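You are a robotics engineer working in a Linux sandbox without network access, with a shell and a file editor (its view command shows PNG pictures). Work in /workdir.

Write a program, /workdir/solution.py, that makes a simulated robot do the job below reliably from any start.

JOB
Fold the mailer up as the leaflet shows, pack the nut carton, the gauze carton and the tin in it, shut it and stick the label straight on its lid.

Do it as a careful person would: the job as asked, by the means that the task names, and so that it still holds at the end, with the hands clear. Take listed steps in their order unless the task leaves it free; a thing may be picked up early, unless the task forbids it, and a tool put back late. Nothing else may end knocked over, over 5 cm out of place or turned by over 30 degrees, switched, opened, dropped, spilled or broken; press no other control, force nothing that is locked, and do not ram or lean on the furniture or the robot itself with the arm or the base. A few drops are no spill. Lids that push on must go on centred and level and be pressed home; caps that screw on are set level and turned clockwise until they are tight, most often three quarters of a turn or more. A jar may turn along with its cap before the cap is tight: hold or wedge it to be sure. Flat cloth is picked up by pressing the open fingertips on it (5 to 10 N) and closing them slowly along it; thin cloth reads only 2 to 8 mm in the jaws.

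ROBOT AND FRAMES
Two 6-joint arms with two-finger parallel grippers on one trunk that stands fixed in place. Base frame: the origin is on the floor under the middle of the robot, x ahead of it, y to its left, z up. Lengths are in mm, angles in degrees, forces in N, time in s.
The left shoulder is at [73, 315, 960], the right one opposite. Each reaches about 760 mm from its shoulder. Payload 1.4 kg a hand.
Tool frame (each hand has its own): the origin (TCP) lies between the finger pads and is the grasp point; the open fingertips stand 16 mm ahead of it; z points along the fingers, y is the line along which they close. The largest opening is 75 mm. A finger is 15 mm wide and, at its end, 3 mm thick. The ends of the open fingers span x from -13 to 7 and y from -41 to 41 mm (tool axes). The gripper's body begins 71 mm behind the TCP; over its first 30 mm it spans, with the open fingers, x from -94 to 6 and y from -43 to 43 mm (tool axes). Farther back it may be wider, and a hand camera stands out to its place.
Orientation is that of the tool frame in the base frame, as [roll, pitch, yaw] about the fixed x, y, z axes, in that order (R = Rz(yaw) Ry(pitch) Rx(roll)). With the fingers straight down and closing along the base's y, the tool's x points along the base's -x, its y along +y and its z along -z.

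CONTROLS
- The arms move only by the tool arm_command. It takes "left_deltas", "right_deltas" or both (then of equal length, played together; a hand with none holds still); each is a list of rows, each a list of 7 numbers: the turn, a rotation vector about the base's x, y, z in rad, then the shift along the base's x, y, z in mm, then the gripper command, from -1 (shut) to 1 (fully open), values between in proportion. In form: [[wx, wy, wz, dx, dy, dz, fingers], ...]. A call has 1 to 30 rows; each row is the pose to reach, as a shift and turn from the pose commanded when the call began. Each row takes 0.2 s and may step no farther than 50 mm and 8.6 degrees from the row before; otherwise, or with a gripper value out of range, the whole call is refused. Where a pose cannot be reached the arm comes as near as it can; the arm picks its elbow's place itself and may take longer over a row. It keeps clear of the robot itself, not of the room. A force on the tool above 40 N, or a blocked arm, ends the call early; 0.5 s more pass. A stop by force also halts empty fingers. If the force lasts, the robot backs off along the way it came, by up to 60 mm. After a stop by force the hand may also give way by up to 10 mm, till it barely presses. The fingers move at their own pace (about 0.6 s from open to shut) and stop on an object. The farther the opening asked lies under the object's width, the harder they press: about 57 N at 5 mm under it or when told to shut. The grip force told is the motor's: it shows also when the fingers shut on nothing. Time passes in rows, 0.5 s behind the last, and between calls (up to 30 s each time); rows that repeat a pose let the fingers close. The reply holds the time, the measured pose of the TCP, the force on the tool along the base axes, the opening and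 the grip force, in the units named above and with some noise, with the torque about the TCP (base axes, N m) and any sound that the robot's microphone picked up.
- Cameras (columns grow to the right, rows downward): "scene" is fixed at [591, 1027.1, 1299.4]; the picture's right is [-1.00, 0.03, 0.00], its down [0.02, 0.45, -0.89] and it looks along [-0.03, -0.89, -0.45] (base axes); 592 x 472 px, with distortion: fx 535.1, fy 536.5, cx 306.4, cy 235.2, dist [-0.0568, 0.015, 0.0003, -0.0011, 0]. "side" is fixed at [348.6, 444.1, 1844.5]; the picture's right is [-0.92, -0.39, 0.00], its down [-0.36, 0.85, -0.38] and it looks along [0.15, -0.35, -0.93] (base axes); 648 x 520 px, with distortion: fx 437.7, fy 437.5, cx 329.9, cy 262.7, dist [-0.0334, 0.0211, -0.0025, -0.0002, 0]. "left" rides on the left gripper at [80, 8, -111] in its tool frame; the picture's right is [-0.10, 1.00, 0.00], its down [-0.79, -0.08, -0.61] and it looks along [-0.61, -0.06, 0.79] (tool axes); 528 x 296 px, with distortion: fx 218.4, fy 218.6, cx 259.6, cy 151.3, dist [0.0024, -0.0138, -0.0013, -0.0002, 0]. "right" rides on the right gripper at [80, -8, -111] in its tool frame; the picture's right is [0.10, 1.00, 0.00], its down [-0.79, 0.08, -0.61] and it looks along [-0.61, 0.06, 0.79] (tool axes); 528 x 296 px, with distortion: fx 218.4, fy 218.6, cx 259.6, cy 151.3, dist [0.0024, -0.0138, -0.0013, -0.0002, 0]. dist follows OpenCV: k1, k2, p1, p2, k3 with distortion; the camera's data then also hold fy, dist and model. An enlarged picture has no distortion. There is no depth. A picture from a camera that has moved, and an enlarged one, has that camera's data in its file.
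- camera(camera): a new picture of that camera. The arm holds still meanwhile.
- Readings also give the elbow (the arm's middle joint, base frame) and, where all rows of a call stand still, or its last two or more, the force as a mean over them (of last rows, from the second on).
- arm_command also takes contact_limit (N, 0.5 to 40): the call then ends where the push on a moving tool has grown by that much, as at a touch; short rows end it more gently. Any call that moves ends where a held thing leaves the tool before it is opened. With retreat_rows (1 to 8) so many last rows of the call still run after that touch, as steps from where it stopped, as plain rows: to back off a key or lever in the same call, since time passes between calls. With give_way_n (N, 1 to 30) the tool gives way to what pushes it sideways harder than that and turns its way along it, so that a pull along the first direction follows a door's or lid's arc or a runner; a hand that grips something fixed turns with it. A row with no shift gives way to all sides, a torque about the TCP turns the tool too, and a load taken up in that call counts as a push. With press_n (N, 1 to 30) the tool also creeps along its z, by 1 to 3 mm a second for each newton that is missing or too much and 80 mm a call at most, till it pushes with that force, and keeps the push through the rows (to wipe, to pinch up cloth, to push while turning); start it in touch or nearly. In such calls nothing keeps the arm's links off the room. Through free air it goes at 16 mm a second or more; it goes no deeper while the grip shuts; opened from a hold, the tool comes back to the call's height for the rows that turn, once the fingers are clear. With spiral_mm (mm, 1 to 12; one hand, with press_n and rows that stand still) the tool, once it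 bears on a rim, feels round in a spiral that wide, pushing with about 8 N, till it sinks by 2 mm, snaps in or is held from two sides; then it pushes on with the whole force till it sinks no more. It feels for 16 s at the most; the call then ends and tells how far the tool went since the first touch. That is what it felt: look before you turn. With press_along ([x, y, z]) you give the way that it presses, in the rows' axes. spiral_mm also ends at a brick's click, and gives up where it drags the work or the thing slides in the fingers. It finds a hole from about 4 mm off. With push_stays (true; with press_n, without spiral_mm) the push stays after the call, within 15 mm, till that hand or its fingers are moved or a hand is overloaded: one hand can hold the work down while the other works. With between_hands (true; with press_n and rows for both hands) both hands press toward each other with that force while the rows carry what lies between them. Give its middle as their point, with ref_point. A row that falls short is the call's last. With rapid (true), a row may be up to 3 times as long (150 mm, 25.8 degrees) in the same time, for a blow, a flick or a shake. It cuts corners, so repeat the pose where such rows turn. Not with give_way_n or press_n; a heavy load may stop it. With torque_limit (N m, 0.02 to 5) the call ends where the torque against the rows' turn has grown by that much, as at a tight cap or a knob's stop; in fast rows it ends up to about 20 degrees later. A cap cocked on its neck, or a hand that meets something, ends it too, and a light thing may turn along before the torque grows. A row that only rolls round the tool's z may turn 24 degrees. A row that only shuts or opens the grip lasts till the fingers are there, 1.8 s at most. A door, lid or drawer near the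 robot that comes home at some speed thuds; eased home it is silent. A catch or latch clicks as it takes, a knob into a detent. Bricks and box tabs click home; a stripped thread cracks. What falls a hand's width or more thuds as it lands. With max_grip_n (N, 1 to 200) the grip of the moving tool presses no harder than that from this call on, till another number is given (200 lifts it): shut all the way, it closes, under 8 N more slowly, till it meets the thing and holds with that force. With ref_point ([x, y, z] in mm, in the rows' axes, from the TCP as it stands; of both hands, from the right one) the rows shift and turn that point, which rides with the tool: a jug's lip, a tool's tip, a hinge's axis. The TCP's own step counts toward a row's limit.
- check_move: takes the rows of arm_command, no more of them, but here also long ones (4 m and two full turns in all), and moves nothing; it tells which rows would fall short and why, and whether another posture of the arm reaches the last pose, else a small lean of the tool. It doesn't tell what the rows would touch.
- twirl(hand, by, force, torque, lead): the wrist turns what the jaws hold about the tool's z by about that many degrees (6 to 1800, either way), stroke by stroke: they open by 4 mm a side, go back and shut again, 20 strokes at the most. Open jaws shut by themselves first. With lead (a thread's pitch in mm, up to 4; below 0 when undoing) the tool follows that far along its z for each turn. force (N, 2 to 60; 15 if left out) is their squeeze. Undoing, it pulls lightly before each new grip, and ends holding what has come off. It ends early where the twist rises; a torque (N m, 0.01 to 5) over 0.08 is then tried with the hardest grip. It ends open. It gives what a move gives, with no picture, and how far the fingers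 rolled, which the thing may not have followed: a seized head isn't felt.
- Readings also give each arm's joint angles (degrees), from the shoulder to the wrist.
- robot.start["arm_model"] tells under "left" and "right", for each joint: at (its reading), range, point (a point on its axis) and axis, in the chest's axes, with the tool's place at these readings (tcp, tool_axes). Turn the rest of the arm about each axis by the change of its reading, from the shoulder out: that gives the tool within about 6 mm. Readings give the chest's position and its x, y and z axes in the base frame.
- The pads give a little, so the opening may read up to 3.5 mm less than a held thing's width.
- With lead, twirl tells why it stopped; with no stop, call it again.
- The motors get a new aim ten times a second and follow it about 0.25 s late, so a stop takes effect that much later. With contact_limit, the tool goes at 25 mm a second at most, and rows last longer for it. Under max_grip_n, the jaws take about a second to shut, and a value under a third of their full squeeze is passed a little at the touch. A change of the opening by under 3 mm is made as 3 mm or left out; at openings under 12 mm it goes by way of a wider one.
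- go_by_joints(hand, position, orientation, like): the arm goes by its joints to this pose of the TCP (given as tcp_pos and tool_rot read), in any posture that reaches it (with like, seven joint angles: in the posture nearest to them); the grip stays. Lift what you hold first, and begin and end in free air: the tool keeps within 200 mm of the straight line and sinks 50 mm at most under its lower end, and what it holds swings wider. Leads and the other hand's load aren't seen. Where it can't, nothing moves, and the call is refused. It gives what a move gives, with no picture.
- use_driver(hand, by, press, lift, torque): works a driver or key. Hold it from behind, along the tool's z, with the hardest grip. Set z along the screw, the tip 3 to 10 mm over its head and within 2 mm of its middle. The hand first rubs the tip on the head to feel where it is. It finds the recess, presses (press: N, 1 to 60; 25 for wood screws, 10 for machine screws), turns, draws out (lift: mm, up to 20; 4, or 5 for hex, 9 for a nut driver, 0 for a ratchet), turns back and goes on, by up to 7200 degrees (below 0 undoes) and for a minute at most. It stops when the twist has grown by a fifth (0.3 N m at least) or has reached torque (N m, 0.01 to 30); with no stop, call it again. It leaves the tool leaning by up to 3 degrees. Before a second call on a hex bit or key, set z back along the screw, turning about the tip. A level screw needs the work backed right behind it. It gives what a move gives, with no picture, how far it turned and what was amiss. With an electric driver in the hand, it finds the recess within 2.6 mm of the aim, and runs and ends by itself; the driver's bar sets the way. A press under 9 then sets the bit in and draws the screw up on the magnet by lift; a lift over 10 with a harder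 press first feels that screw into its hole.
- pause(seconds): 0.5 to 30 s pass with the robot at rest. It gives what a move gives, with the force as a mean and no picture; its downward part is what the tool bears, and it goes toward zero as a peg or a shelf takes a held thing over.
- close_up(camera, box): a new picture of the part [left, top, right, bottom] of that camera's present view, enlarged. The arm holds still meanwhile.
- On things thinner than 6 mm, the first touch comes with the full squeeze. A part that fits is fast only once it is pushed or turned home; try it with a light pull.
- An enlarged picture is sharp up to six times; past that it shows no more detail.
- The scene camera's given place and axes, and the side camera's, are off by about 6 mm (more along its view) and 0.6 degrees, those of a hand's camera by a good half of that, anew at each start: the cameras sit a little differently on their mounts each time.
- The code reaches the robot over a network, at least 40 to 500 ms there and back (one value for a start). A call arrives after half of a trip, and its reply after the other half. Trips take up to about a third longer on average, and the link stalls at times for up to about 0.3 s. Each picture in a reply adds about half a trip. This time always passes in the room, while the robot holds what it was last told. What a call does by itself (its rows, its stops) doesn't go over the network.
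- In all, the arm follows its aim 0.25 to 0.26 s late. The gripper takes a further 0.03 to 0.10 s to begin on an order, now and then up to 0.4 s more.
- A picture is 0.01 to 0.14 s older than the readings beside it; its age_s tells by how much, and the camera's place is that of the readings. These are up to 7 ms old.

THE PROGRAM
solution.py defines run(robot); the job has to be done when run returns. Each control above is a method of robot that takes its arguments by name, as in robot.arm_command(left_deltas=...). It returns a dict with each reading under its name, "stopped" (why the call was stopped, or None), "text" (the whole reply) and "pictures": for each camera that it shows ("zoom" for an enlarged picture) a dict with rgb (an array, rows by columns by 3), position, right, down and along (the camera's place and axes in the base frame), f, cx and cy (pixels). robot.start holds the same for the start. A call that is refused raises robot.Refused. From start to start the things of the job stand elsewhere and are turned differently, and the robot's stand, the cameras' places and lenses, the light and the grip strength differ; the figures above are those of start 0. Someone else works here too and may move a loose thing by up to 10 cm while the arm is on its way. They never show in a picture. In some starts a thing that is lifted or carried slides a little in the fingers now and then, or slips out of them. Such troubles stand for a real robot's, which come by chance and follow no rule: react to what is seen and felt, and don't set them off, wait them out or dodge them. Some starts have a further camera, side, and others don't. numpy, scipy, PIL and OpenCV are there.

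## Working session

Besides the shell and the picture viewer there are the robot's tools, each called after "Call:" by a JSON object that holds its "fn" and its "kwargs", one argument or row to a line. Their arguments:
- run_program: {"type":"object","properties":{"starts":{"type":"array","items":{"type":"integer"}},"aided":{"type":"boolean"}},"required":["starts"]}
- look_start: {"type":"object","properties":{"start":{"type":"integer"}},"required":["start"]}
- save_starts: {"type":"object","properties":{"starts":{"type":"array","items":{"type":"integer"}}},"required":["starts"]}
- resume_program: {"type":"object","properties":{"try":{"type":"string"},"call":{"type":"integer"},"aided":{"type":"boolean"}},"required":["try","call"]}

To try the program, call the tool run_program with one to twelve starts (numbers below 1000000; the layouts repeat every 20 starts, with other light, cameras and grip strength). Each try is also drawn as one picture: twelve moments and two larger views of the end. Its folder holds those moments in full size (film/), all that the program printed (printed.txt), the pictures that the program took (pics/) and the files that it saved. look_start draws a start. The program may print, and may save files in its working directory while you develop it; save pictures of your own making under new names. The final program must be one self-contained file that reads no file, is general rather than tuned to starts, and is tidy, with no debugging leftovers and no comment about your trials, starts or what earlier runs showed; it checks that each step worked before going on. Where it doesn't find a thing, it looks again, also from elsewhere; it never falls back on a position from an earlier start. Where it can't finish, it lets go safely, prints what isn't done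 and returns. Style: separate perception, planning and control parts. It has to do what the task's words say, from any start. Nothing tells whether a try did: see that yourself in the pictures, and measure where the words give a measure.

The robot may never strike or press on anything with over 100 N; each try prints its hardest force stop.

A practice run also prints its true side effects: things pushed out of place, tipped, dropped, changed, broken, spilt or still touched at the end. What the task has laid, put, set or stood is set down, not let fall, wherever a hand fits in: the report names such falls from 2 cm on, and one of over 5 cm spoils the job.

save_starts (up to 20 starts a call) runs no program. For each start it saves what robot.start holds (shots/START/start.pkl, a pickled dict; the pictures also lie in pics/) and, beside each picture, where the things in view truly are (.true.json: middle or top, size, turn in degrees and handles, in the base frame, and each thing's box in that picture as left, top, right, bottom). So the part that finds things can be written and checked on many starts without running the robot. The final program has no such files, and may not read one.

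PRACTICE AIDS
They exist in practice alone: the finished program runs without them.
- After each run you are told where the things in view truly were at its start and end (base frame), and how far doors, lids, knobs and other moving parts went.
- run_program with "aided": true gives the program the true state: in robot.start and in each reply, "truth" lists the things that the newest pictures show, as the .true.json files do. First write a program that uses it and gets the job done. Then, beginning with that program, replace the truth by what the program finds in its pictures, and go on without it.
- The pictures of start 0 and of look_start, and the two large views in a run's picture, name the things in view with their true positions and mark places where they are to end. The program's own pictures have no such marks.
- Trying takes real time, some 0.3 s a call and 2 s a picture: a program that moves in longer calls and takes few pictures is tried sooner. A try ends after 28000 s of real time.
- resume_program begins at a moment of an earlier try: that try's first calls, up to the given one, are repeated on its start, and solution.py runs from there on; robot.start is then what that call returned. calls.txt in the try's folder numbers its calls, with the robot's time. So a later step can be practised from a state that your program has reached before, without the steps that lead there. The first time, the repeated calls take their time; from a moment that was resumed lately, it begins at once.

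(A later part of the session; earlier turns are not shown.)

```bash
cd /workdir && cat src/ctl.py src/job.py
```

```text
DEAD_UP, DEAD_DOWN = vec(.33, 1.28, .72, .75, .72, .55), vec(.33, 1.4, 1.1, .75, .72, .55)


def read_pose(reply, hand):
    return frame(Rotation.from_euler('xyz', reply[hand + '_tool_rot'], degrees=True).as_matrix(), reply[hand + '_tcp_pos'])


def lead(heading):
    """How far a joint's aim has to run ahead of it to overcome its friction."""
    return heading * np.where(heading > 0, DEAD_UP, DEAD_DOWN)


class Rig:
    """Drives the soft arms to true poses, and takes pictures."""

    def __init__(self, robot, world):
        self.robot, self.world, self.reply = robot, world, robot.start
        self.aimed = {h: read_pose(self.reply, h) for h in HANDS}
        self.heading = {h: np.zeros(6) for h in HANDS}
        self.gap = {h: min(75.0, self.reply[h + '_finger_gap']) for h in HANDS}
        self.push = {h: np.zeros(3) for h in HANDS}
        self.sounds, self.adrift = [], set()
        for hand in HANDS:
            MOUNTS[hand] = inverse(self.aimed[hand]) @ View(robot.start['pictures'][hand]).given
        self.cameras = {name: View(p, name, self.postures()) for name, p in robot.start['pictures'].items()}
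        self.goal = {h: self.tool(h) for h in HANDS}

    def joints(self, hand):
        q = joints_for(hand, read_pose(self.reply, hand))
        coarse = np.delete(np.array(self.reply[hand + '_joint angles'], float), 2)
        return coarse if q is None or np.abs(q - coarse).max() > 0.5 else (q + coarse) / 2

    def posture(self, hand):
        return Posture(hand, self.joints(hand), self.heading[hand], max(0.0, self.reply[hand + '_finger_gap']))

    def postures(self):
        return {h: self.posture(h) for h in HANDS}

    def tool(self, hand):
        return self.world.tool(self.posture(hand))

    def tip(self, hand):
        return apply(self.tool(hand), TIP)

    def force(self, hand):
        return np.array(self.reply.get(hand + '_mean force', self.reply[hand + '_ft_force']), float)

    def met_nothing(self, hand):
        """Whether the pushing fingertips have run ahead of their goal as they do in free air."""
        push = self.push[hand]
        return (self.tip(hand) - apply(self.goal[hand], TIP)) @ push > 2.2 * push @ push

    def opening(self, hand):
        return self.reply[hand + '_finger_gap']

    def _joints_to_read(self, hand, pose, heading, error):
        """The joint readings at which the tool truly has this pose; error is the last known read-to-true step."""
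        for _ in range(2):
            read = pose @ inverse(error)
            q = joints_for(hand, read)
            if q is None:
                raise Failed(f'the {hand} arm cannot reach {np.round(pose[:3, 3])}')
            error = inverse(read) @ self.world.tool(Posture(hand, q, heading, 0))
        exact = joints_for(hand, pose @ inverse(error))
        return q if exact is None else exact, error

    def _aims(self, hand, goals):
        """Poses to command for these goals, ahead of them by the joints' friction and the push; with the headings."""
        last, heading, out = self.joints(hand), self.heading[hand].copy(), []
        error = inverse(link_frames(hand, last)[-1]) @ self.tool(hand)
        play = self.world.x[self.world.at[hand]][18:24]
        for goal in goals:
            q, error = self._joints_to_read(hand, goal.pose, heading, error)
            turned = np.where(np.abs(q - last) > 0.12, np.sign(q - last), heading)
            q += (turned - heading) * play
            last = np.where((q - last) * turned > 0, q, last)
            heading = turned
            aim = np.clip(q + lead(heading) + strain(hand, q, goal.push), LIMITS[:, 0] + .7, LIMITS[:, 1] - .7)
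            out.append((link_frames(hand, aim)[-1], goal.gap, heading))
        return out

    def _resample(self, paths, speed, turn):
        """Cut the hands' paths, which have equally many goals, into rows of at most this length and turn."""
        rows = {h: [] for h in paths}
        last = {h: Goal(self.goal[h], self.gap[h], self.push[h]) for h in paths}
        for i in range(max(map(len, paths.values()))):
            ends = {h: p[min(i, len(p) - 1)] for h, p in paths.items()}
            ends = {h: g if isinstance(g, Goal) else Goal(g) for h, g in ends.items()}
            parts = 1 + int(max(max(*np.divide(apart(last[h].pose, ends[h].pose), (speed, turn)),
                                    np.linalg.norm(ends[h].push - last[h].push) / 2) for h in paths))
            for h, b in ends.items():
                a = last[h]
                gap = a.gap if b.gap is None else b.gap
                rows[h] += [Goal(blend(a.pose, b.pose, s), a.gap + s * (gap - a.gap), a.push + s * (b.push - a.push))
                            for s in np.arange(1, parts + 1) / parts]
                last[h] = rows[h][-1]
        return rows

    def _send(self, aims, **options):
        """Play rows of (pose, opening, heading). Returns False if the robot ended them early."""
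        steps = {h: [] for h in aims}
        for i in range(len(next(iter(aims.values())))):
            before = {h: steps[h][-1][0] if steps[h] else self.aimed[h] for h in aims}
            parts = 1 + int(max(max(np.divide(apart(before[h], aims[h][i][0]), (48, 8.3))) for h in aims))
            for h in aims:
                pose, gap, heading = aims[h][i]
                steps[h] += [(blend(before[h], pose, (k + 1) / parts), gap, heading) for k in range(parts)]
        for first in range(0, len(next(iter(steps.values()))), 30):
            rows = {}
            for h, todo in steps.items():
                A = self.aimed[h]
                rows[h + '_deltas'] = [np.r_[rotvec_of(P[:3, :3] @ A[:3, :3].T), P[:3, 3] - A[:3, 3],
                                             np.clip(gap / 37.5 - 1, -1, 1)].tolist() for P, gap, _ in todo[first:first + 30]]
            self.reply = self.robot.arm_command(**rows, **options)
            for h, todo in steps.items():
                self.aimed[h], self.gap[h], self.heading[h] = todo[first:first + 30][-1]
            self.after_call()
            short = {h for h in steps if h + ' hand out of reach' in self.reply['text']}
            self.adrift |= set(HANDS) if self.reply['stopped'] and not self.lost_hold() else short
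            for h in HANDS:
                if self.reply['stopped'] or (h in short and not self.push[h].any()):
                    self.aimed[h] = read_pose(self.reply, h)
                    self.goal[h], self.push[h] = self.tool(h), np.zeros(3)
            if self.reply['stopped'] or short:
                return False
        return True

    def lost_hold(self):
        return 'left the tool' in self.reply['text']

    def after_call(self):
        for line in self.reply['text'].splitlines():
            if line.startswith('heard:'):
                self.sounds += [sound.strip() for sound in line[6:].split(',')]

    def move(self, paths, speed=25.0, turn=6.0, dwell=1, **options):
        """Lead one hand or both through goals (or bare poses). Speed and turn are per row."""
        rows = self._resample(paths, speed, turn)
        aims = {h: self._aims(h, r) for h, r in rows.items()}
        for h, r in rows.items():
            self.goal[h], self.push[h] = r[-1].pose, r[-1].push
        return self._send({h: a + a[-1:] * dwell for h, a in aims.items()}, **options)

    def grip(self, hand, gap, force=200):
        """Move only the fingers. Returns the opening at which they end."""
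        for _ in range(3):
            if self._send({hand: [(self.aimed[hand], gap, self.heading[hand])] * (8 if gap == 0 else 3)}, max_grip_n=force):
                break
        return self.opening(hand)

    def regain(self, hand):
        """After a call that ended early the commanded pose is unsure: in free air, command it anew. Returns whether
        that was needed."""
        aim = joints_for(hand, self.aimed[hand])
        if hand not in self.adrift and aim is not None and np.abs(aim - self.joints(hand)).max() < 2.5:
            return False
        pose = read_pose(self.reply, hand)
        try:
            self.reply = self.robot.go_by_joints(
                hand=hand, position=pose[:3, 3].tolist(),
                orientation=Rotation.from_matrix(pose[:3, :3]).as_euler('xyz', degrees=True).tolist())
        except self.robot.Refused:
            return False
        self.aimed[hand], self.goal[hand] = pose, self.tool(hand)
        self.adrift.discard(hand)
        return True

    def wait(self, seconds):
        self.reply = self.robot.pause(seconds=seconds)
        self.after_call()

    def settle(self, hand, within=1.0, tries=4):
        """In free air, nudge the joints until the fingertip is this near its goal. Returns how near it is."""
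        for attempt in range(tries + 1):
            miss = np.linalg.norm(self.tip(hand) - apply(self.goal[hand], TIP))
            if miss <= within or attempt == tries:
                return miss
            now, heading = self.joints(hand), self.heading[hand]
            frames = link_frames(hand, now)
            q, _ = self._joints_to_read(hand, self.goal[hand], heading, inverse(frames[6]) @ self.tool(hand))
            levers = np.radians(joint_levers(hand, frames, apply(frames[6], TIP))).T
            wanted, best = apply(self.goal[hand], TIP) - self.tip(hand), None
            for flips in np.ndindex(2, 1, 2, 2, 2, 1):
                way = np.where(flips, -1, 1) * np.where(heading == 0, 1, heading)
                A = np.vstack([levers, np.eye(6) * 0.6]) * way
                size, cost = nnls(A, np.r_[wanted, 0.6 * (q - now)])
                cost += 0.35 * sum(flips)
                if best is None or cost < best[0]:
                    best = cost, way, size * way
            _, way, change = best
            play = self.world.x[self.world.at[hand]][18:24]
            aim = np.where(way == heading, joints_for(hand, self.aimed[hand]), now + lead(way) + 2 * play * way) + change
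            aim = np.clip(aim, LIMITS[:, 0] + .7, LIMITS[:, 1] - .7)
            self._send({hand: [(link_frames(hand, aim)[-1], self.gap[hand], way)] * 2})

    def picture(self, camera, around=None):
        """A new view; with points to keep in it, an enlarged one."""
        if around is None:
            picture = self.robot.camera(camera=camera)['pictures'][camera]
        else:
            whole = self.cameras[camera]
            whole.postures = self.postures()
            pixels = whole.project(around, self.world.camera_pose(whole))
            low = np.clip(pixels.min(0) - 4, 0, whole.size - 40)
            high = np.clip(pixels.max(0) + 4, low + 40, whole.size)
            picture = self.robot.close_up(camera=camera, box=[int(v) for v in (*low, *high)])['pictures']['zoom']
        view = View(picture, camera, self.postures())
        view.pose = self.world.camera_pose(view)
        return view


ITEM_GRIP = 8.0
FLAP_STATES = ((0, 0), (0, 20), (-3, 40), (-5, 60), (-7, 75), (-9, 91), (5, 77), (20, 62), (36, 47), (20, 47))


class Job:
    def __init__(self, rig):
        self.rig, self.world = rig, rig.world
        self.planner, self.holding = Planner(self.world), set()

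    def other_arm(self, hand):
        other = OTHER[hand]
        return self.planner.arm_cloud(other, self.rig.tool(other), self.rig.gap[other], self.rig.push[other])

    def travel(self, hand, goal):
        rig = self.rig
        rig.regain(hand)
        for _ in range(2):
            way = self.planner.route(hand, rig.goal[hand], goal.pose, max(goal.gap, rig.opening(hand)), self.other_arm(hand))
            if not rig.move({hand: [Goal(link_frames(hand, q)[6], goal.gap) for q in way]}, speed=45, turn=8):
                raise Failed(f'the {hand} hand was stopped on its way')
            if not rig.regain(hand):
                return

    def lookout(self, hand):
        target = self.world.ground[:3, 3] + (10, 0, 70)
        return Job.plan(self, hand, viewing(hand, target, -60 * SIDE[hand], 40, 400))[0]

    def park(self, hand):
        """Take a hand that holds nothing out of the other one's way."""
        pose = link_frames(hand, (0, 8, 100, 45, 90, 0))[6]
        if hand not in self.holding and apart(self.rig.goal[hand], pose)[0] > 20:
            self.travel(hand, Goal(pose, 0))

    def look(self):
        for hand in HANDS:
            self.travel(hand, self.lookout(hand))
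        self.see([self.rig.picture(hand) for hand in HANDS])

    def see(self, views):
        return self.world.observe(views)

    def drag(self, places):
        rig = self.rig
        paths = {hand: self.planner.choose(hand, *dragging(hand, places, self.table_edge))[1] for hand in HANDS}
        for hand in HANDS:
            self.travel(hand, paths[hand][0])
        rig.move({hand: path[1:4] for hand, path in paths.items()}, speed=5)
        rig.say('down')
        rig.move({hand: path[4:-1] for hand, path in paths.items()}, speed=10)
        rig.say('dragged')
        rig.move({hand: [Goal(rig.tool(hand)), path[-1]] for hand, path in paths.items()}, speed=10)
        self.world.may_have_slid(10, 5, places[-1])

    def pair(self, hand, options, path, spots, force):
        """Plan a stroke, and a hold for the other hand that keeps clear of it."""
        other, planner = OTHER[hand], self.planner
        away = self.world.ground[:3, 0] * SIDE[other] - UP
        spot = apply(self.world.ground, (*spots[0][1:], CARD))
        kept_free, plans = planner.arm_cloud(other, placed(aim(away, -UP), spot), 0), []
        for extent in (40, 90, 1000):
            try:
                cost, work = planner.choose(hand, options, path, kept_free[np.linalg.norm(kept_free - spot, axis=1) < extent])
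                held = [g for g in work if not g.alone]
                more, hold = planner.choose(other, *holding(self.world, other, spots, force, [g.folds for g in held[::2]]),
                                            planner.swept(hand, held))
            except Failed:
                continue
            plans.append((cost + more, work, hold[:4]))
            if more < 1.5:
                break
        if not plans:
            raise Failed('no room for both hands')
        return min(plans, key=lambda plan: plan[0])[1:]

    def hold(self, hand, hold):
        self.travel(hand, hold[0])
        self.rig.move({hand: hold[1:2]}, speed=8)
        self.rig.settle(hand)
        self.rig.move({hand: hold[2:]}, speed=5)
        self.holding.add(hand)

    def let_go(self, hand, hold):
        self.rig.move({hand: [hold[-1].pose] + hold[-2::-1]}, speed=10)
        self.holding.discard(hand)

    def pry(self, hand, creases, panel, edge, inward, force, angle, spots):
        rig, other = self.rig, OTHER[hand]
        work, hold = self.pair(hand, *prying(self.world, creases, panel, edge, inward, force, angle), spots, 20)
        self.hold(other, hold)
        self.travel(hand, work[0])
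        for _ in range(4):
            rig.move({hand: work[1:2]}, speed=10)
            rig.move({hand: work[2:4]}, speed=2)
            rig.move({hand: work[4:]}, speed=3)
            rig.wait(8)
            self.trace('pry', hand)
            if not rig.met_nothing(hand):
                rig.move({hand: [work[5], Goal(frame(p=-2.5 * work[5].push) @ work[5].pose), work[0]]}, speed=8)
                break
            rig.move({hand: [Goal(frame(p=30 * UP) @ rig.goal[hand]), work[0]]}, speed=12)
        self.let_go(other, hold)

    def take(self, hand, creases, panel, edge, inward, force, angle, spots):
        rig, other = self.rig, OTHER[hand]
        states = [dict(tilt=a, back=max(a, 30), front=angle - a) for a in np.linspace(angle, 0, 4)[1:]]
        states += [dict(tilt=0, back=30, front=a) for a in (85, 108, 85, 64)]
        work, hold = self.pair(hand, *taking(self.world, creases, panel, edge, inward, force, angle, states), spots, 20)
        self.hold(other, hold)
        self.travel(hand, work[0])
        rig.move({hand: work[1:2]}, speed=10)
        rig.move({hand: work[2:10] + [Goal(work[10].pose, CARD), work[10]]}, speed=4, dwell=3, max_grip_n=40)
        rig.wait(6)
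        self.trace(f'grip {rig.opening(hand)}', hand)
        for crease in creases:
            self.world.expect(crease, angle)
        self.let_go(other, hold)
        self.park(other)
        rig.move({hand: [Goal(g.pose, 0, -3 * UP) for g in work[11:-2]]}, speed=5)
        rig.wait(10)
        self.trace('front', hand)
        rig.move({hand: work[-2:] + [Goal(work[-1].pose, 36)]}, speed=5, dwell=3)
        rig.move({hand: [work[-1].pose @ frame(p=-45 * UP)]}, speed=10)
        for name, value in states[-1].items():
            self.world.expect(name, value)

    def crease(self, hand, work, name):
        """Play a stroke that overfolds a crease, with a rest at its peak."""
        rig = self.rig
        top = max(range(len(work)), key=lambda i: work[i].folds.get(name, -90))
        self.travel(hand, work[0])
        for i in range(1, top + 1, 4):
            rig.move({hand: work[i:min(i + 4, top + 1)]}, speed=6)
            self.trace(name, hand)
        rig.wait(10)
        self.trace('peak', hand)
        rig.move({hand: work[top + 1:]}, speed=8)
        self.world.expect(name, 0.59 * work[top].folds[name], 10)

    def plan(self, hand, stroke):
        self.park(OTHER[hand])
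        return self.planner.choose(hand, *stroke, self.other_arm(hand))[1]

    def grasp(self, hand, wall, states):
        rig, work = self.rig, self.plan(hand, grasping(self.world, hand, wall, states))
        self.travel(hand, work[0])
        rig.move({hand: work[1:2]}, speed=8)
        rig.settle(hand)
        rig.move({hand: [Goal(work[1].pose, 0)]}, dwell=6, max_grip_n=40)
        self.trace(f'grip {rig.opening(hand)}', hand)
        rig.move({hand: [Goal(work[1].pose, 0, -8 * UP), Goal(work[2].pose, 0, -8 * UP)]}, speed=4, turn=3)
        self.world.expect(wall, states[0][wall], 2)
        self.holding.add(hand)

    def release(self, hand, back=70, gap=36):
        rig = self.rig
        rig.move({hand: [rig.tool(hand)]})
        if rig.grip(hand, gap) < gap - 5 and rig.grip(hand, gap) < gap - 5:
            raise Failed(f'the {hand} hand does not open')
        rig.move({hand: [rig.goal[hand] @ frame(p=-back * UP)]}, speed=10)
        self.holding.discard(hand)

    def shift(self, hand, place):
        """Carry the gripped mailer to this place."""
        rig, start = self.rig, self.world.ground
        poses = [blend(start, place, s) @ inverse(start) @ rig.goal[hand] for s in np.linspace(0, 1, 5)]
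        rig.move({hand: [frame(p=6 * UP) @ P for P in poses] + [poses[-1], Goal(poses[-1], 0, -8 * UP)]}, speed=10)
        self.world.may_have_slid(4, 2, place)

    def turn(self, hand, name, angle):
        self.crease(hand, self.plan(hand, turning(self.world, name, angle)), name)

    def roll(self, hand, tag):
        rig, other, work = self.rig, OTHER[hand], self.plan(hand, rolling(self.world, tag))
        rolls = [{'roll': g.folds['roll']} for g in work[:7]]
        held = carrying(self.world, rig.goal[other], 'base', [{}] + rolls)[1:]
        rig.move({other: [rig.goal[other], held[0]]}, speed=5, turn=3)
        self.trace('lifted', other)
        self.travel(hand, work[0])
        rig.move({hand: work[1:3]}, speed=5)
        self.trace('under', hand)
        for i in range(3, 7):
            rig.move({hand: [work[i]], other: [Goal(held[i], 0, -min(14, 5 * i - 10) * UP)]}, speed=4, turn=2)
            self.trace('lower', hand)
        for i in range(7, len(work) - 1, 4):
            rig.move({hand: work[i:min(i + 4, len(work) - 1)]}, speed=5)
            self.trace('roll', hand)
        rig.sounds.clear()
        deep = work[-2].pose
        raised = frame(p=8 * UP) @ deep
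        for gap, force in (9.3, 8), (8.3, 11), (7.5, 14):
            rig.move({hand: [Goal(deep, 28), Goal(raised, gap, 3 * UP)]}, speed=1, dwell=4, max_grip_n=200)
            self.trace(f'pinch {rig.opening(hand)}', hand)
            any(rig.move({hand: [Goal(raised, gap, -force * UP)]}, dwell=4) for _ in range(3))
            self.trace(f'press {rig.opening(hand)}', hand)
            if rig.sounds.count('click') >= 2:
                break
            rig.move({hand: [Goal(raised, 28)]}, dwell=3)
        self.release(hand, 100)
        for name in work[-1].folds:
            self.world.expect(name, 90, 3)

    def pack(self, hand, name, pose):
        rig = self.rig
        work = self.plan(hand, packing(self.world, name, pose))
        self.travel(hand, work[0])
        rig.move({hand: work[1:2]}, speed=12)
        rig.settle(hand)
        rig.move({hand: work[2:3]}, speed=5)
        self.trace(f'grip {rig.grip(hand, 0, ITEM_GRIP)}', hand)
        self.planner.laden.add(hand)
        rig.move({hand: [work[3].pose]}, speed=12)
        self.travel(hand, Goal(work[4].pose, 0))
        rig.move({hand: [work[5].pose]}, speed=8)
        rig.settle(hand)
        rig.move({hand: [work[6].pose, work[7].pose]}, speed=4)
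        self.trace(f'set {rig.opening(hand)}', hand)
        rig.grip(hand, work[7].gap)
        self.planner.laden.remove(hand)
        rig.move({hand: [frame(p=24 * UP) @ work[7].pose, work[4].pose]}, speed=8)

    def crease_flap(self, hand):
        """Fold the tuck flap in the grip while the lid stands, and start the lid's crease with it."""
        rig = self.rig
        work = self.plan(hand, grasping(self.world, hand, 'tuck', [dict(lid=a, tuck=t) for a, t in FLAP_STATES]))
        self.travel(hand, work[0])
        rig.move({hand: work[1:2]}, speed=8)
        rig.settle(hand)
        rig.grip(hand, 0, 40)
        rig.move({hand: work[2:8]}, speed=5, turn=4)
        rig.wait(10)
        rig.move({hand: work[8:]}, speed=5, turn=4)
        self.release(hand)
        self.world.expect('tuck', 51, 6)
        self.world.expect('lid', 13, 6)

    def tuck_in(self, hand):
        rig, world, other = self.rig, self.world, OTHER[hand]
        work = self.plan(hand, tucking(world, hand))
        self.travel(hand, work[0])
        rig.move({hand: work[1:]}, speed=5)
        rig.wait(10)
        self.trace('dipped', hand)
        world.expect('lid', 44)
        world.expect('tuck', 120)
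        self.holding = {hand}
        rig.move({other: [rig.tool(other), frame(p=(0, 15 * SIDE[other], 25)) @ rig.tool(other)]}, speed=8)
        press = self.plan(other, closing(world, other, (55 * SIDE[hand], 190), (44, 55, 65, 76), 2.5))
        self.travel(other, press[0])
        rig.move({other: press[1:-2]}, speed=4)
        self.trace('pressed', other)
        rig.move({hand: [rig.goal[hand] @ frame(p=-back * UP) for back in (20, 60)]}, speed=3)
        rig.move({other: press[-2:]}, speed=8)
        self.holding.clear()
        world.expect('lid', 78)
        world.expect('tuck', 99)
```

```bash
cd /workdir && sed -n 1,300p src/plan.py
```

```text
BEAM_FRONT, BEAM_TOP = 166.0, 862.0
HAND_MARGINS = vec(*[0, 2, 5, 7] * 2, 8, 8, 10, 8, 8)
DRAG_PRESS, PRY_GAP, GRIP_DEPTH = 4.0, 66.0, 20.0
FINGER_BACK = vec(-14, 0, 1)
ACROSS = {'L': -1, 'R': 1}
OTHER = {'left': 'right', 'right': 'left'}


class Failed(Exception):
    """A step could not be done."""


class Goal:
    """A true tool pose to pass through: the opening there, a force to push with, the folds expected by then and the
    panels that the fingers are meant to touch; alone, if the other hand has left by then; snug, by how much the
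    usual margins are cut."""

    def __init__(self, pose, gap=None, push=(0, 0, 0), folds=None, touch=(), alone=False, snug=0):
        self.pose, self.gap, self.push = pose, gap, vec(*push)
        self.folds, self.touch, self.alone, self.snug = folds or {}, touch, alone, snug


def thinned(points, cell):
    return points[np.unique(np.round(points / cell).astype(int), axis=0, return_index=True)[1]]


def filled(solid, cell):
    """Points spread through a convex solid."""
    size = np.linalg.norm(np.ptp(solid, axis=0))
    shares = np.linspace(0, 1, int(size / cell) + 2)[:, None, None, None]
    return thinned((solid[:, None] * shares + solid[None] * (1 - shares)).reshape(-1, 3), cell)


class Shape:
    """Convex solids that move together."""

    def __init__(self, solids, cell):
        planes = [np.unique(ConvexHull(s).equations.round(4), axis=0) for s in solids]
        self.solids, self.planes = solids, np.vstack(planes)
        self.first = np.cumsum([0] + [len(p) for p in planes[:-1]])
        self.points = thinned(np.vstack([filled(s, cell) for s in solids]), cell)
        self.low, self.high = self.points.min(0) - 50, self.points.max(0) + 50

    def distances(self, pose, cloud):
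        """From each solid to the nearest point of the cloud, 50 mm at most."""
        local = apply(inverse(pose), cloud)
        local = local[((local > self.low) & (local < self.high)).all(1)]
        if not len(local):
            return np.full(len(self.first), 50.0)
        heights = self.planes[:, :3] @ local.T + self.planes[:, 3:]
        return np.minimum([part.max(0).min() for part in np.split(heights, self.first[1:])], 50)


@lru_cache(None)
def hand_shape(hand, gap):
    return Shape(hand_solids(hand, gap), 12)


FINGER_POINTS = np.vstack([filled(hand_solids('left', 0)[k], 1.5) for k in (0, 1, 4, 5)])
ARM_SHAPES = [(link, Shape([solid], 25)) for link, solid in ARM_SOLIDS]


def _panel_points():
    grid = np.mgrid[-240:241:8, -128:297:8].reshape(2, -1).T
    points = {}
    for index, name in enumerate(PANELS):
        flat = np.vstack([grid[off_outline(name, grid) < 0], EDGE_POINT[EDGE_PANEL == index]])
        points[name] = np.column_stack([flat, np.full(len(flat), CARD / 2)])
    return points


PANEL_POINTS = _panel_points()


def foremost(R, direction, gap=0.0):
    """The point of the fingertips (tool frame) that leads when the tool, turned by R, goes this way."""
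    corners = np.array([(x, k * (gap / 2 + y), 16) for x in (-3, 6) for y in (0, 2) for k in (-1, 1)])
    weights = np.exp(2 * corners @ (R.T @ unit(direction)))
    return weights @ corners / weights.sum()


def placed(R, point, part=TIP):
    """The tool pose that brings this part of the tool to a point."""
    return frame(R, point - R @ part)


def fan(R, leans=(0,), swings=(0,), twists=(0,), weights=(1, 1, 1)):
    """Orientations round R, each with a cost: leant about its x, swung about the closing line, twisted about the
    fingers; and each of them also half a turn round."""
    out = []
    for angles in product(leans, swings, twists):
        turned = R @ rot((1, 0, 0), angles[0]) @ rot((0, 1, 0), angles[1]) @ rot(UP, angles[2])
        cost = np.dot(weights, np.square(angles)) / 900
        out += [(cost, turned), (cost, turned * (-1, -1, 1))]
    return out


def facing(z, y):
    """Tool orientation with the fingers along z, closing along y."""
    return aim(z, np.cross(y, z))


def elbow_room(shape, frames, arms):
    """What is left over the margin to the other arm; it counts for less than room elsewhere."""
    return 0.4 * min(shape.distances(frames[6], arms).min() - 8,
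                     *(part.distances(frames[link], arms)[0] - 5 for link, part in ARM_SHAPES[1:]))


def beam_room(points):
    return np.maximum(points[:, 0] - BEAM_FRONT, points[:, 2] - BEAM_TOP).min()


class Planner:
    """Finds hand orientations and ways that are in reach and clear of everything."""

    def __init__(self, world):
        self.world, self.things, self.laden = world, {}, set()
        self.random = np.random.default_rng(0)

    def mailer_cloud(self, folds=None, panels=PANELS):
        frames = self.world.panels(**(folds or {}))
        cloud = np.vstack([np.zeros((0, 3))] + [apply(frames[name], PANEL_POINTS[name]) for name in panels])
        return cloud[cloud[:, 2] > TABLE + 4]

    def commanded(self, hand, q, push):
        """The joint angles that the robot is told, and checks for collisions with itself."""
        return q - self.world.x[self.world.at[hand]][:6] + (strain(hand, q, push) if push is not None and push.any() else 0)

    def arm_cloud(self, hand, pose, gap, push=None):
        points, q = hand_shape(hand, round(gap)).points, joints_for(hand, pose)
        if q is None:
            return apply(pose, points)
        parts = []
        for frames in link_frames(hand, q), link_frames(hand, self.commanded(hand, q, push)):
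            parts += [apply(frames[6], points)] + [apply(frames[link], shape.points) for link, shape in ARM_SHAPES]
        return thinned(np.vstack(parts), 12)

    def swept(self, hand, goals):
        return thinned(np.vstack([self.arm_cloud(hand, g.pose, g.gap, g.push) for g in goals]), 12)

    def room(self, folds=None, without=()):
        return np.vstack([self.mailer_cloud(folds, [p for p in PANELS if p not in without]), *self.things.values()])

    def joint_room(self, hand, q, push=None):
        """How many degrees the tightest joint has left while it pushes."""
        both = np.array([self.commanded(hand, q, None), self.commanded(hand, q, push)])
        return min((both - LIMITS[:, 0]).min(), (LIMITS[:, 1] - both).min(), both[:, 2].min() - 25) - 3

    def clearance(self, hand, q, gap, room, arms, tips=None):
        """What is left over the margins round the arm. Fingertips may touch unless they are given a margin."""
        frames, shape = link_frames(hand, q), hand_shape(hand, round(gap))
        heights = np.array([(solid @ frames[6][2, :3]).min() for solid in shape.solids]) + frames[6][2, 3] - TABLE - CARD
        left = np.minimum(shape.distances(frames[6], room), heights)
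        if tips is None:
            left[[0, 4]] = 50
        left = (left - np.maximum(HAND_MARGINS, tips or 0)).min()
        if tips and hand in self.laden:
            tip = apply(frames[6], TIP)
            left = min(left, np.linalg.norm(room - tip, axis=1).min(initial=tip[2] - TABLE) - 50)
        own = np.vstack([apply(frames[6], shape.points)] + [apply(frames[k], s.points) for k, s in ARM_SHAPES[1:]])
        left = min(left, beam_room(own) - 8)
        for link, part in ARM_SHAPES:
            left = min(left, part.distances(frames[link], room[::4] if link > 1 else own[:len(shape.points)])[0] - (6 if link > 1 else 15))
        return min(left, elbow_room(shape, frames, arms))

    def rate(self, hand, goals, arms, rooms, limit=np.inf):
        """What these goals cost for want of room; infinite if they are out of reach, collide or cost over the limit."""
        joints = [joints_for(hand, g.pose) for g in goals]
        if not goals or any(q is None or self.joint_room(hand, q) < 0 for q in joints):
            return np.inf
        slack = min(self.joint_room(hand, q, g.push) for q, g in zip(joints, goals))
        cost, tight = np.inf if slack < 0 else max(0, 1 - slack / 8) ** 2, 0.0
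        for q, goal in sorted(zip(joints, goals), key=lambda _: self.random.random()):
            if cost + tight >= limit:
                return np.inf
            key = (*goal.folds.items(), *goal.touch)
            if key not in rooms:
                rooms[key] = self.room(goal.folds, goal.touch), self.mailer_cloud(goal.folds, goal.touch)
            room, touched = rooms[key]
            touched = touched[(touched - goal.pose[:3, 3]) @ goal.pose[:3, 2] < -38]
            left = goal.snug + self.clearance(hand, q, goal.gap, np.vstack([room, touched]), arms[:0] if goal.alone else arms)
            if goal.push.any():
                told = link_frames(hand, self.commanded(hand, q, goal.push))
                left = min(left, elbow_room(hand_shape(hand, round(goal.gap)), told, arms),
                           beam_room(apply(told[6], hand_shape(hand, round(goal.gap)).points)))
            tight = max(tight, np.inf if left < -4 else 2 * max(0, 1 - left / 8) ** 2 + 2 * max(0, -left))
        return cost + tight

    def choose(self, hand, options, path, arms=np.zeros((0, 3))):
        """Of options (cost, *arguments), the one whose path(*arguments) is cheapest, counting want of room. Returns its
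        cost and its goals. A list of paths is gone through in turn, the options being orientations."""
        if isinstance(path, list):
            return self.chain(hand, options, path, arms)
        rooms, best = {}, (np.inf, None)
        for cost, *arguments in sorted(options, key=lambda option: option[0]):
            if cost >= best[0]:
                break
            goals = path(*arguments)
            cost += self.rate(hand, goals, arms, rooms, best[0] - cost)
            if cost < best[0]:
                best = cost, goals
        if best[1] is None:
            raise Failed(f'no clear pose for the {hand} hand')
        return best

    def chain(self, hand, turns, stages, arms):
        """Best-first search for an orientation at each stage that differs little from the one before."""
        flat, order = np.array([R.ravel() for _, R in turns]), count()
        todo = sorted((cost, next(order), 0, i, [], False) for i, (cost, _) in enumerate(turns))
        rooms, rated, passed = {}, set(), 0
        while todo and passed < 1500:
            cost, _, stage, i, goals, known = heappop(todo)
            if known and stage == len(stages) - 1:
                return cost / len(stages) + 1, goals
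            if known:
                passed += 1
                angles = np.degrees(np.arccos(np.clip((flat @ flat[i] - 1) / 2, -1, 1)))
                for k in np.flatnonzero(angles < 19):
                    heappush(todo, (cost + turns[k][0] + (angles[k] / 25) ** 2 - 1, next(order), stage + 1, k, goals, False))
            elif (stage, i) not in rated:
                rated.add((stage, i))
                more = stages[stage](turns[i][1])
                cost += self.rate(hand, more, arms, rooms)
                if cost < np.inf:
                    heappush(todo, (cost, next(order), stage, i, goals + more, True))
        raise Failed(f'the {hand} hand gets no farther than stage {max(rated)[0]} of its stroke')

    def route(self, hand, start, end, gap, arms):
        """Joint angles along a clear way between two poses."""
        room, a, b = self.room(), joints_for(hand, start), joints_for(hand, end)
        if a is None or b is None:
            raise Failed(f'the {hand} hand cannot get there')
        ends = [(q, min(0.0, self.clearance(hand, q, gap, room, arms, 14) - 1)) for q in (a, b)]

        def steps(p, q):
            return np.linspace(p, q, int(np.abs((q - p) * (1, 1, 1, .6, .5, .3)).max() / 1.5) + 2)[1:]

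        def clear(p, q):
            for s in self.random.permutation(steps(p, q)):
                allowed = min(0.0, *(short * (1 - np.abs(s - e).max() / 25) for e, short in ends))
                if self.clearance(hand, s, gap, room, arms, 14) < allowed:
                    return False
            return True

        def beside(pose, spread):
            shift = self.random.uniform(0, spread) * UP - self.random.uniform(0, spread) * pose[:3, 2]
            turn = rot_of(self.random.normal(0, spread / 500, 3))
            q = joints_for(hand, frame(turn @ pose[:3, :3], pose[:3, 3] + shift + self.random.normal(0, spread / 3, 3)))
            return q if q is not None and self.joint_room(hand, q) > 0 else None

        trees, way = ([[a]], [[b]]), [a, b] if clear(a, b) else None
        for attempt in range(400):
            if way:
                break
            mine, theirs = trees[attempt % 2], trees[1 - attempt % 2]
            branch = mine[self.random.integers(len(mine))]
            q = beside(link_frames(hand, branch[-1])[6], self.random.uniform(30, 130))
            if q is not None and clear(branch[-1], q):
                mine.append(branch + [q])
                meet = min(theirs, key=lambda other: np.abs(other[-1] - q).sum())
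                if clear(q, meet[-1]):
                    way = (mine[-1] + meet[::-1])[::-1 if attempt % 2 else 1]
        if not way:
            raise Failed(f'no clear way for the {hand} hand')
        for i in range(len(way) - 2, 0, -1):
            if clear(way[i - 1], way[i + 1]):
                del way[i]
        return [s for p, q in zip(way, way[1:]) for s in steps(p, q)[::-2][::-1]]


def viewing(hand, target, bearing, dip, distance):
    """The hand's camera looks at a point, from about this far, along about this bearing and dip."""
    def path(turn, steeper, farther, off):
        along = rot(UP, bearing + turn) @ rot((0, 1, 0), dip + steeper)[:, 0]
        right = unit(np.cross(UP, along))
        axes = rot(right, off - 16) @ np.column_stack([right, np.cross(along, right), along])
        return [Goal(frame(axes, target - along * (distance + farther)) @ inverse(MOUNTS[hand]), 0)]
    changes = product(range(-40, 41, 10), range(-18, 19, 6), (-50, 0, 50), (-6, 0, 6))
    return [(np.square(np.divide(c, (25, 15, 70, 15))).sum(), *c) for c in changes], path


def dragging(hand, places, table_edge):
    """The shut fingertips bear on the flat blank, to the hand's side of its middle, and go with it through places."""
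    spots = np.vstack([p[off_outline(name, p) < -18] for name, p in PANEL_POINTS.items()])
    tracks = np.array([apply(place, spots) for place in places])
    middle = tracks.mean((0, 1))
    wanted = (min(middle[0], 420), middle[1] + 100 * SIDE[hand], middle[2])
    track = tracks[:, np.argmin(np.linalg.norm(tracks - wanted, axis=2).mean(0) +
                                1000 * (tracks[..., 0].min(0) < table_edge + 35))] + CARD / 2 * UP
    ways = np.diff(track, axis=0)
    ways /= np.linalg.norm(ways, axis=1)[:, None] + 2

    def path(R):
        part = foremost(R, -UP)
        goals = [Goal(placed(R, track[0] + up * UP, part), 0) for up in (35, 6, -1)]
        goals += [Goal(placed(R, p, part), 0, DRAG_PRESS * (0.5 * way - UP)) for p, way in zip(track, [0 * UP, *ways])]
        return goals + [Goal(placed(R, track[-1] + 35 * UP, part), 0)]
    ahead = unit((track.mean(0) - BASE[hand]) * (1, 1, 0))
```

```bash
cd /workdir && sed -n 301,580p src/plan.py
```

```text
    return fan(aim(0.3 * ahead - UP, -ahead), (-10, 0, 10), range(-24, 25, 8), weights=(2, 2, 0)), path


def edge_track(world, creases, panel, edge, inward, angles):
    """For each angle of these creases: the folds, where a point of the panel's edge is, and the way into the panel."""
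    for angle in angles:
        folds = dict.fromkeys(creases, angle)
        F = world.panels(**folds)[panel]
        yield folds, apply(F, (*edge, 0)), F[:3, :3] @ unit((*inward, 0))


def rear_pad(R, ahead, gap, depth):
    """A point on the pad that faces ahead, this far from the finger's end."""
    return vec(foremost(R, -UP, gap)[0], np.sign(-R[:, 1] @ ahead) * gap / 2, TIP[2] - depth)


def prying(world, creases, panel, edge, inward, force, angle):
    """One finger's pad lies flush on the cut edge of a flat panel, carries it up by friction and sets it down again."""
    angles = angle * vec(0, .2, .5, .75, 1)
    arc = list(edge_track(world, creases, panel, edge, inward, angles))
    _, start, ahead = arc[0]

    def path(R):
        pad = rear_pad(R, ahead, PRY_GAP, 0.5)
        goals = [Goal(placed(R, start - back * ahead + up * UP, pad), PRY_GAP) for back, up in ((12, 45), (9, 10), (7, 0))]
        goals += [Goal(placed(rot(np.cross(UP, ahead), 0.6 * a) @ R, p, pad), PRY_GAP, force * way - 4 * UP * (a == 0), folds)
                  for a, (folds, p, way) in zip(angles, arc)]
        return goals
    return fan(facing(0.1 * ahead - UP, ahead), swings=range(-32, 33, 8), weights=(0, 3, 0)), path


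def taking(world, creases, panel, edge, inward, force, angle, states):
    """One finger reaches under a slightly raised edge and lifts it until the panel lies between the open fingers, which
    then shut and carry it through these states."""
    now = world.folds[creases[0]]
    shares = np.linspace(0, 1, 7)
    arc = list(edge_track(world, creases, panel, edge, inward, now + shares * (angle - now)))
    start, ahead = arc[0][1], unit(arc[0][2] * (1, 1, 0))
    face = np.cross(arc[-1][2], np.cross(UP, ahead))
    under = np.clip(start[2] - TABLE, 3, GRIP_DEPTH)

    def path(R):
        pad = rear_pad(R, ahead, PRY_GAP, under)
        goals = [Goal(placed(R, start - back * ahead + up * UP, pad), PRY_GAP) for back, up in ((20, 50), (12, 10), (9, 0))]
        end = facing(R[:, 2] - (R[:, 2] @ face) * face, np.sign(R[:, 1] @ face) * face)
        for s, (folds, p, way) in zip(shares, arc):
            pad[2] = TIP[2] - under - (GRIP_DEPTH - under) * max(0, 2 * s - 1)
            push = force * min(1, 2 - 2 * s) * unit(way + ahead)
            goals.append(Goal(placed(blend(frame(R), frame(end), s)[:3, :3], p, pad), PRY_GAP, push, folds))
        grip = placed(end, p + CARD / 2 * face, pad * (1, 0, 1))
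        return goals + [Goal(pose, 0, folds=state, touch=(panel,), alone=state is not folds)
                        for pose, state in zip(carrying(world, grip, panel, [folds] + states), [folds] + states)]
    return fan(facing(0.33 * ahead - UP, ahead), (-4, 0, 4), range(-32, 33, 8), weights=(9, 3, 0)), path


def carrying(world, pose, panel, states):
    """The poses of a tool that grips a panel while the mailer goes through these states, from the first on."""
    frames = [world.panels(**folds)[panel] for folds in states]
    return [F @ inverse(frames[0]) @ pose for F in frames]


def behind(F, panel, edge, inward, depth, R, finger=0):
    """The tool pose in which the shut fingers (or the one on this side), reaching this far past an edge, just touch the
    panel's outer face; None if they stand too steeply to it."""
    slant = np.arcsin(max(0, -F[:3, 2] @ R[:, 2]))
    for share in (1, .75, .5) if slant < np.radians(48) else ():
        pose = placed(R, apply(F, (*(edge + share * depth * np.cos(slant) * unit(inward)), 0)), foremost(R, F[:3, 2]))
        local = apply(inverse(F) @ pose, FINGER_POINTS[FINGER_POINTS[:, 1] * finger >= 0])
        pose[:3, 3] -= local[off_outline(panel, local) <= 0, 2].max(initial=0) * F[:3, 2]
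        if above_table(pose) is pose:
            return pose


def above_table(pose):
    short = TABLE + 2.5 - apply(pose, foremost(pose[:3, :3], -UP))[2]
    return frame(p=short * UP) @ pose if short > 0 else pose


def leaving(goal, F, inward, depth, room):
    """Two goals that take the fingers off a panel's outer face and out from behind it."""
    away = unit(-F[:3, 2] - 2 * max(F[2, 2], 0) * F[:3, :2] @ unit(inward))
    near = above_table(frame(p=room * away) @ goal.pose)
    return [Goal(pose, 0, folds=goal.folds) for pose in (near, frame(p=8 * away - (depth + 25) * near[:3, 2]) @ near)]


def sweeping(world, crease, panel, edge, inward, depth, angle, moment, turns, standoff=lambda angle: 50):
    """The shut fingers push on a panel's outer face, take it round its crease and ease it back. The standoff tells how
    far their tips may be from the panel when it is their flank that bears on its edge."""
    now = world.folds[crease]
    lever = (edge + depth * unit(inward) - PANELS[crease][1]) @ PANELS[crease][2]
    arc = [(a, min(1, (a - now) / 35)) for a in np.linspace(now, angle, int((angle - now) / 15) + 2)]
    arc += [(a, 0) for a in np.linspace(angle, max(now, 0.6 * angle), 4)[1:]]
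    arc = [(a, share * moment / lever, world.panels(tilt=0, **{crease: a})[panel]) for a, share in arc]

    def stage(i, R):
        a, force, F = arc[i]
        goal = Goal(behind(F, panel, edge, inward, depth, R), 0, force * F[:3, 2], {'tilt': 0, crease: a}, (panel,))
        if goal.pose is None or -F[:3, 2] @ R[:, 2] > 0.65:
            return []
        if -apply(inverse(F) @ goal.pose, foremost(R, F[:3, 2]))[2] > standoff(a):
            return []
        if i == len(arc) - 1:
            return [goal] + leaving(goal, F, inward, depth, 10 + lever / 8)
        return [goal] if i else leaving(goal, F, inward, depth, 10)[::-1] + [goal]
    return turns, [partial(stage, i) for i in range(len(arc))]


GRIPS = {'front': ('front', 38, -94, 37), 'back': ('lid', 50, 200, 45), 'tuck': ('tuck', -5, 255, 42)}


def grasping(world, hand, wall, states):
    """The fingers take a wall from above (the back wall by the lid), on the hand's own side, and carry it through
    these states."""
    panel, x, y, lean = GRIPS[wall]
    F, k = world.panels()[panel], -SIDE[hand]

    def path(R, inward):
        pose, touch = placed(R, apply(F, (k * (x - inward), y, CARD / 2))), tuple(carried_by(panel))
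        goals = [Goal(pose @ frame(p=-back * UP), 36, touch=touch) for back in (60, 0)]
        poses = carrying(world, pose, panel, [{}] + states)[1:]
        return goals + [Goal(P, 0, folds=folds, touch=touch, alone=True) for P, folds in zip(poses, states)]
    along = F[:3, :2] @ (-k * np.tan(np.radians(lean)), -np.sign(y))
    turns = fan(facing(along, F[:3, 2]), swings=range(-15, 16, 5), weights=(0, 5, 0))
    return [(cost + inward / 12, R, inward) for cost, R in turns for inward in (0, 12, 24, 36)], path


def turning(world, name, angle):
    """The shut fingertips take an ear or a wing round its upright crease and ease it back."""
    k, m, G, now = ACROSS[name[-1]], -1 if name.startswith('front') else 1, world.ground[:3, :3], world.folds[name]
    x, y, most = (129, 186, 1.5) if name.startswith('wing') else (121, 90, 1.0)

    def stage(a, force, end, R):
        F = world.panels(**{name: a})[name]
        pose = behind(F, name, (x * k, y * m), (0, -m), 0, R)
        if pose is None or -apply(inverse(F) @ pose, foremost(R, F[:3, 2]))[2] > 8:
            return []
        goal = Goal(pose, 0, force * F[:3, 2], {name: a}, (name,))
        return ([goal] + leaving(goal, F, (0, -m), 30, 14))[::end] if end else [goal]
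    stages = [partial(stage, a, min(most, (a - now) / 25), -1 if a == now else 0)
              for a in np.linspace(now, angle, int((angle - now) / 15) + 2)]
    stages += [partial(stage, a, 0, int(a == 90)) for a in (130, 110, 90)]
    return fan(facing(G @ (-.4 * k, .2 + .2 * m, -1), G[:, 1]), range(-27, 28, 9), range(-27, 28, 9), range(-84, 85, 12), (.3, .3, .05)), stages


def rolling(world, tag):
    """While the mailer is rolled away from it, one finger gets under a side flap. It raises the flap as the mailer
    comes down, and rolls the inner wall over and down; then both fingers pinch the double wall."""
    k, G = ACROSS[tag], world.ground
    panel, edge, inward = 'inner' + tag, (k * 233, -10), (-k, 0)
    creases = [name + tag for name in ('outer', 'top', 'inner')]
    now = world.folds[creases[0]]
    lift = max(0, 35 - now) * 145 / (233 + resting_edge(world.folds, 'RL'[k > 0]))
    totals = np.r_[np.linspace(now, 90, int((90 - now) / 13) + 2), np.linspace(105, 250, 11)]

    def stage(total, R):
        folds = {name: np.clip(total - 90 * i, 0, 90) for i, name in enumerate(creases)}
        folds['roll'] = -k * lift * max(0, 1 - (total - now) / 38)
        F, across = world.panels(**folds)[panel], k * G[:3, 0] @ R[:, 1]
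        pose = behind(F, panel, edge, inward, 25, R, -np.sign(across))
        if pose is None or (total > 200 and abs(across) < 0.99) or (total < 40 and -F[:3, 2] @ R[:, 2] > 0.62):
            return []
        gap = np.clip(99 - k * apply(inverse(G) @ pose, TIP)[0], 0, 75) if total > 100 else 0
        force = np.interp(total, (0, 13, 26, 45, 90, 120, 150), (0, 2, 2.2, 1, 1, 3.5, 2)) * (total > now)
        goal = Goal(pose @ frame(p=(0, np.sign(across) * gap / 2, 0)), gap, force * F[:3, 2], folds,
                    (*creases, 'front_ear' + tag, 'back_ear' + tag))
        if total == totals[-1]:
            middle = frame(p=G[:3, :3] @ ((k * 84.8, 0, 24) - apply(inverse(G) @ pose, TIP) * (1, 0, 1))) @ pose
            return [goal] + [Goal(middle @ frame(p=-back * UP), 34, folds=dict.fromkeys(creases, 90), touch=goal.touch)
                             for back in (0, 100)]
        return [goal] if total > now else leaving(goal, F, inward, 25, 20)[::-1] + [goal]
    turns = fan(facing(G[:3, :3] @ (0, .45, -1), G[:3, 0]), range(-54, 55, 9), range(-24, 25, 6), (0,), (.2, .5, 0))
    return turns, [partial(stage, total) for total in totals]


def holding(world, hand, spots, force, states):
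    """The shut fingertips press a flat panel on the table, at one of these spots (cost, x, y), while the mailer goes
    through these states."""
    inward, rocked = world.ground[:3, 0] * SIDE[hand], world.panels()['base']
    turns = fan(facing(0.3 * inward - UP, world.ground[:3, 1]), range(-45, 46, 15), range(-36, 37, 12), (-45, 0, 45, 90),
                (.5, .5, .01))

    def path(R, spot):
        p, part = apply(world.ground, (*spot, CARD)), foremost(R, -UP)
        above = p + max(0, apply(rocked, (*spot, 0))[2] - TABLE) * UP
        goals = [Goal(placed(R, above - 30 * R[:, 2], part), 0), Goal(placed(R, above + 6 * UP, part), 0),
                 Goal(placed(R, p - UP, part), 0, folds=states[0])]
        return goals + [Goal(placed(R, p, part), 0, -force * UP, folds) for folds in states]
    return [(cost + more + max(0, R[:, 0] @ inward), R, spot) for cost, R in turns for more, *spot in spots], path


BERTHS = {'gauze carton': ((23, 24), (27, 29), -11), 'tin': ((25, -22), (29, -17), 5), 'nut carton': ((-28, 3), (-32, 3), -6)}


def packing(world, name, pose):
    """The fingers take an item, which stands in this pose, by its sides, set it down in the mailer and slide it into
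    its berth. BERTHS has these two spots, and how far ahead of its middle the item is held."""
    width, floor, (*spots, ahead) = ITEMS[name][0], world.ground @ frame(p=CARD * UP), BERTHS[name]

    def path(lean, more, turn):
        take = pose @ frame(rot(UP, turn)) @ reaching_in(lean + more, 0, ahead)
        put, end = (floor @ reaching_in(lean, x, y + ahead) for x, y in spots)
        goals = [(take, up, width + 22) for up in (45, 20, 0)] + [(take, 50, width)]
        goals += [(put, up, width) for up in (90, 24, 1)] + [(end, 0, width + 6)]
        return [Goal(frame(p=up * UP) @ P, gap, snug=6) for P, up, gap in goals]
    lean = np.interp(np.mean(spots, 0)[1] + ahead, (-18, -3, 5, 17), (26, 34, 38, 40))
    turns = range(0, 360, 30) if name == 'tin' else (0, 180)
    return [(abs(off) / 4 + abs(more) / 3, lean + off, more, turn)
            for off, more, turn in product((-2, 0, 2), (-12, -6, 0, 7, 14), turns)], path


def reaching_in(lean, x, y):
    """The pose, over a floor, of fingers that close along its x and lean towards its front."""
    R = aim(rot((1, 0, 0), lean) @ -UP, (0, -1, 0))
    return placed(R, vec(x, y, 3.5), foremost(R, -UP))


def pressing(world, hand, x, y, z, gap, force, lean, states=({},)):
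    """The fingertips, lined up across the mailer and leaning to the hand's side, bear on a spot from above."""
    G = world.ground
    p = apply(G, (x, y, z))

    def path(R):
        part = foremost(R, -UP, gap)
        goals = [Goal(placed(R, p + up * UP, part), gap) for up in (30, 5)]
        return goals + [Goal(placed(R, p, part), gap, -force * UP, folds) for folds in states]
    down = G[:3, :3] @ (SIDE[hand] * np.tan(np.radians(lean)), 0, -1)
    return fan(facing(down, G[:3, 0]), range(-10, 11, 5), range(-30, 31, 10), weights=(9, 1, 0)), path


def closing(world, hand, spot, angles, force):
    """The shut fingertips stay on one spot of the lid and push it through these angles."""
    G = world.ground[:3, :3]

    def stage(i, R):
        folds = dict(lid=angles[i])
        F = world.panels(**folds)['lid']
        pose = placed(R, apply(F, (*spot, 0)), foremost(R, F[:3, 2]))
        local = apply(inverse(F) @ pose, FINGER_POINTS)
        sunk = local[off_outline('lid', local) <= 0, 2].max(initial=0)
        if sunk > (8 if angles[i] < 40 else 1):
            return []
        goal = Goal(frame(p=-sunk * F[:3, 2]) @ pose, 0, force * F[:3, 2] * (angles[i] > angles[max(0, i - 1)]), folds, ('lid', 'tuck'))
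        off = [Goal(frame(p=-14 * F[:3, 2]) @ goal.pose @ frame(p=-back * UP), 0, folds=folds) for back in (0, 30)]
        return off[::-1] * (i == 0) + [goal] + off * (i == len(angles) - 1)
    turns = fan(facing(G @ (0.4 * SIDE[hand], 0.2, -1), G[:, 0]), range(-32, 33, 8), range(-24, 25, 8), range(-75, 76, 15), (.3, .1, .05))
    return turns, [partial(stage, i) for i in range(len(angles))]


def flap_folds(y, z):
    """The folds of lid and tuck flap that bring the flap's edge to this place over the upright mailer."""
    lid, flap = 103.8, 63.4
    chord = vec(54.1 - y, z - 72.6)
    tuck = np.arccos(np.clip((chord @ chord - lid ** 2 - flap ** 2) / (2 * lid * flap), -1, 1))
    lean = np.arctan2(*chord) - np.arctan2(flap * np.sin(tuck), lid + flap * np.cos(tuck))
    return dict(back=90, lid=np.degrees(lean), tuck=np.degrees(tuck))


def tucking(world, hand):
    """The backs of the shut fingers push the tuck flap's edge towards the lid's hinge, so that the lid rises, until it
    is over the inside; there they dip behind the front wall, like a shoehorn."""
    G = world.ground
    _, y0, z0 = apply(inverse(G) @ world.panels()['tuck'], (0, 292.4, CARD / 2))
    track = [(y0, z0)] * 3 + list(np.linspace((y0, z0), (-48, 100), 5)[1:]) + [(-33, 99), (-33, 81)]
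    offs = [(-20, 50), (-12, 0)] + [(0, 0)] * (len(track) - 2)

    def path(R):
        goals = [Goal(placed(R, apply(G, (20 * SIDE[hand], y + dy, z + dz)), FINGER_BACK), 0,
                      min(2.0, (y - y0) / 5) * G[:3, 1], flap_folds(y, z), ('tuck',), snug=3)
                 for (y, z), (dy, dz) in zip(track, offs)]
        goals[-1].pose = about(apply(goals[-1].pose, TIP), G[:3, 0], 6) @ goals[-1].pose
        return goals
    leant = aim(G[:3, :3] @ rot((1, 0, 0), 35) @ -UP, -G[:3, 1])
    return fan(leant, range(-20, 21, 10), (-4, 0, 4), weights=(1, 20, 0))[::2], path
```

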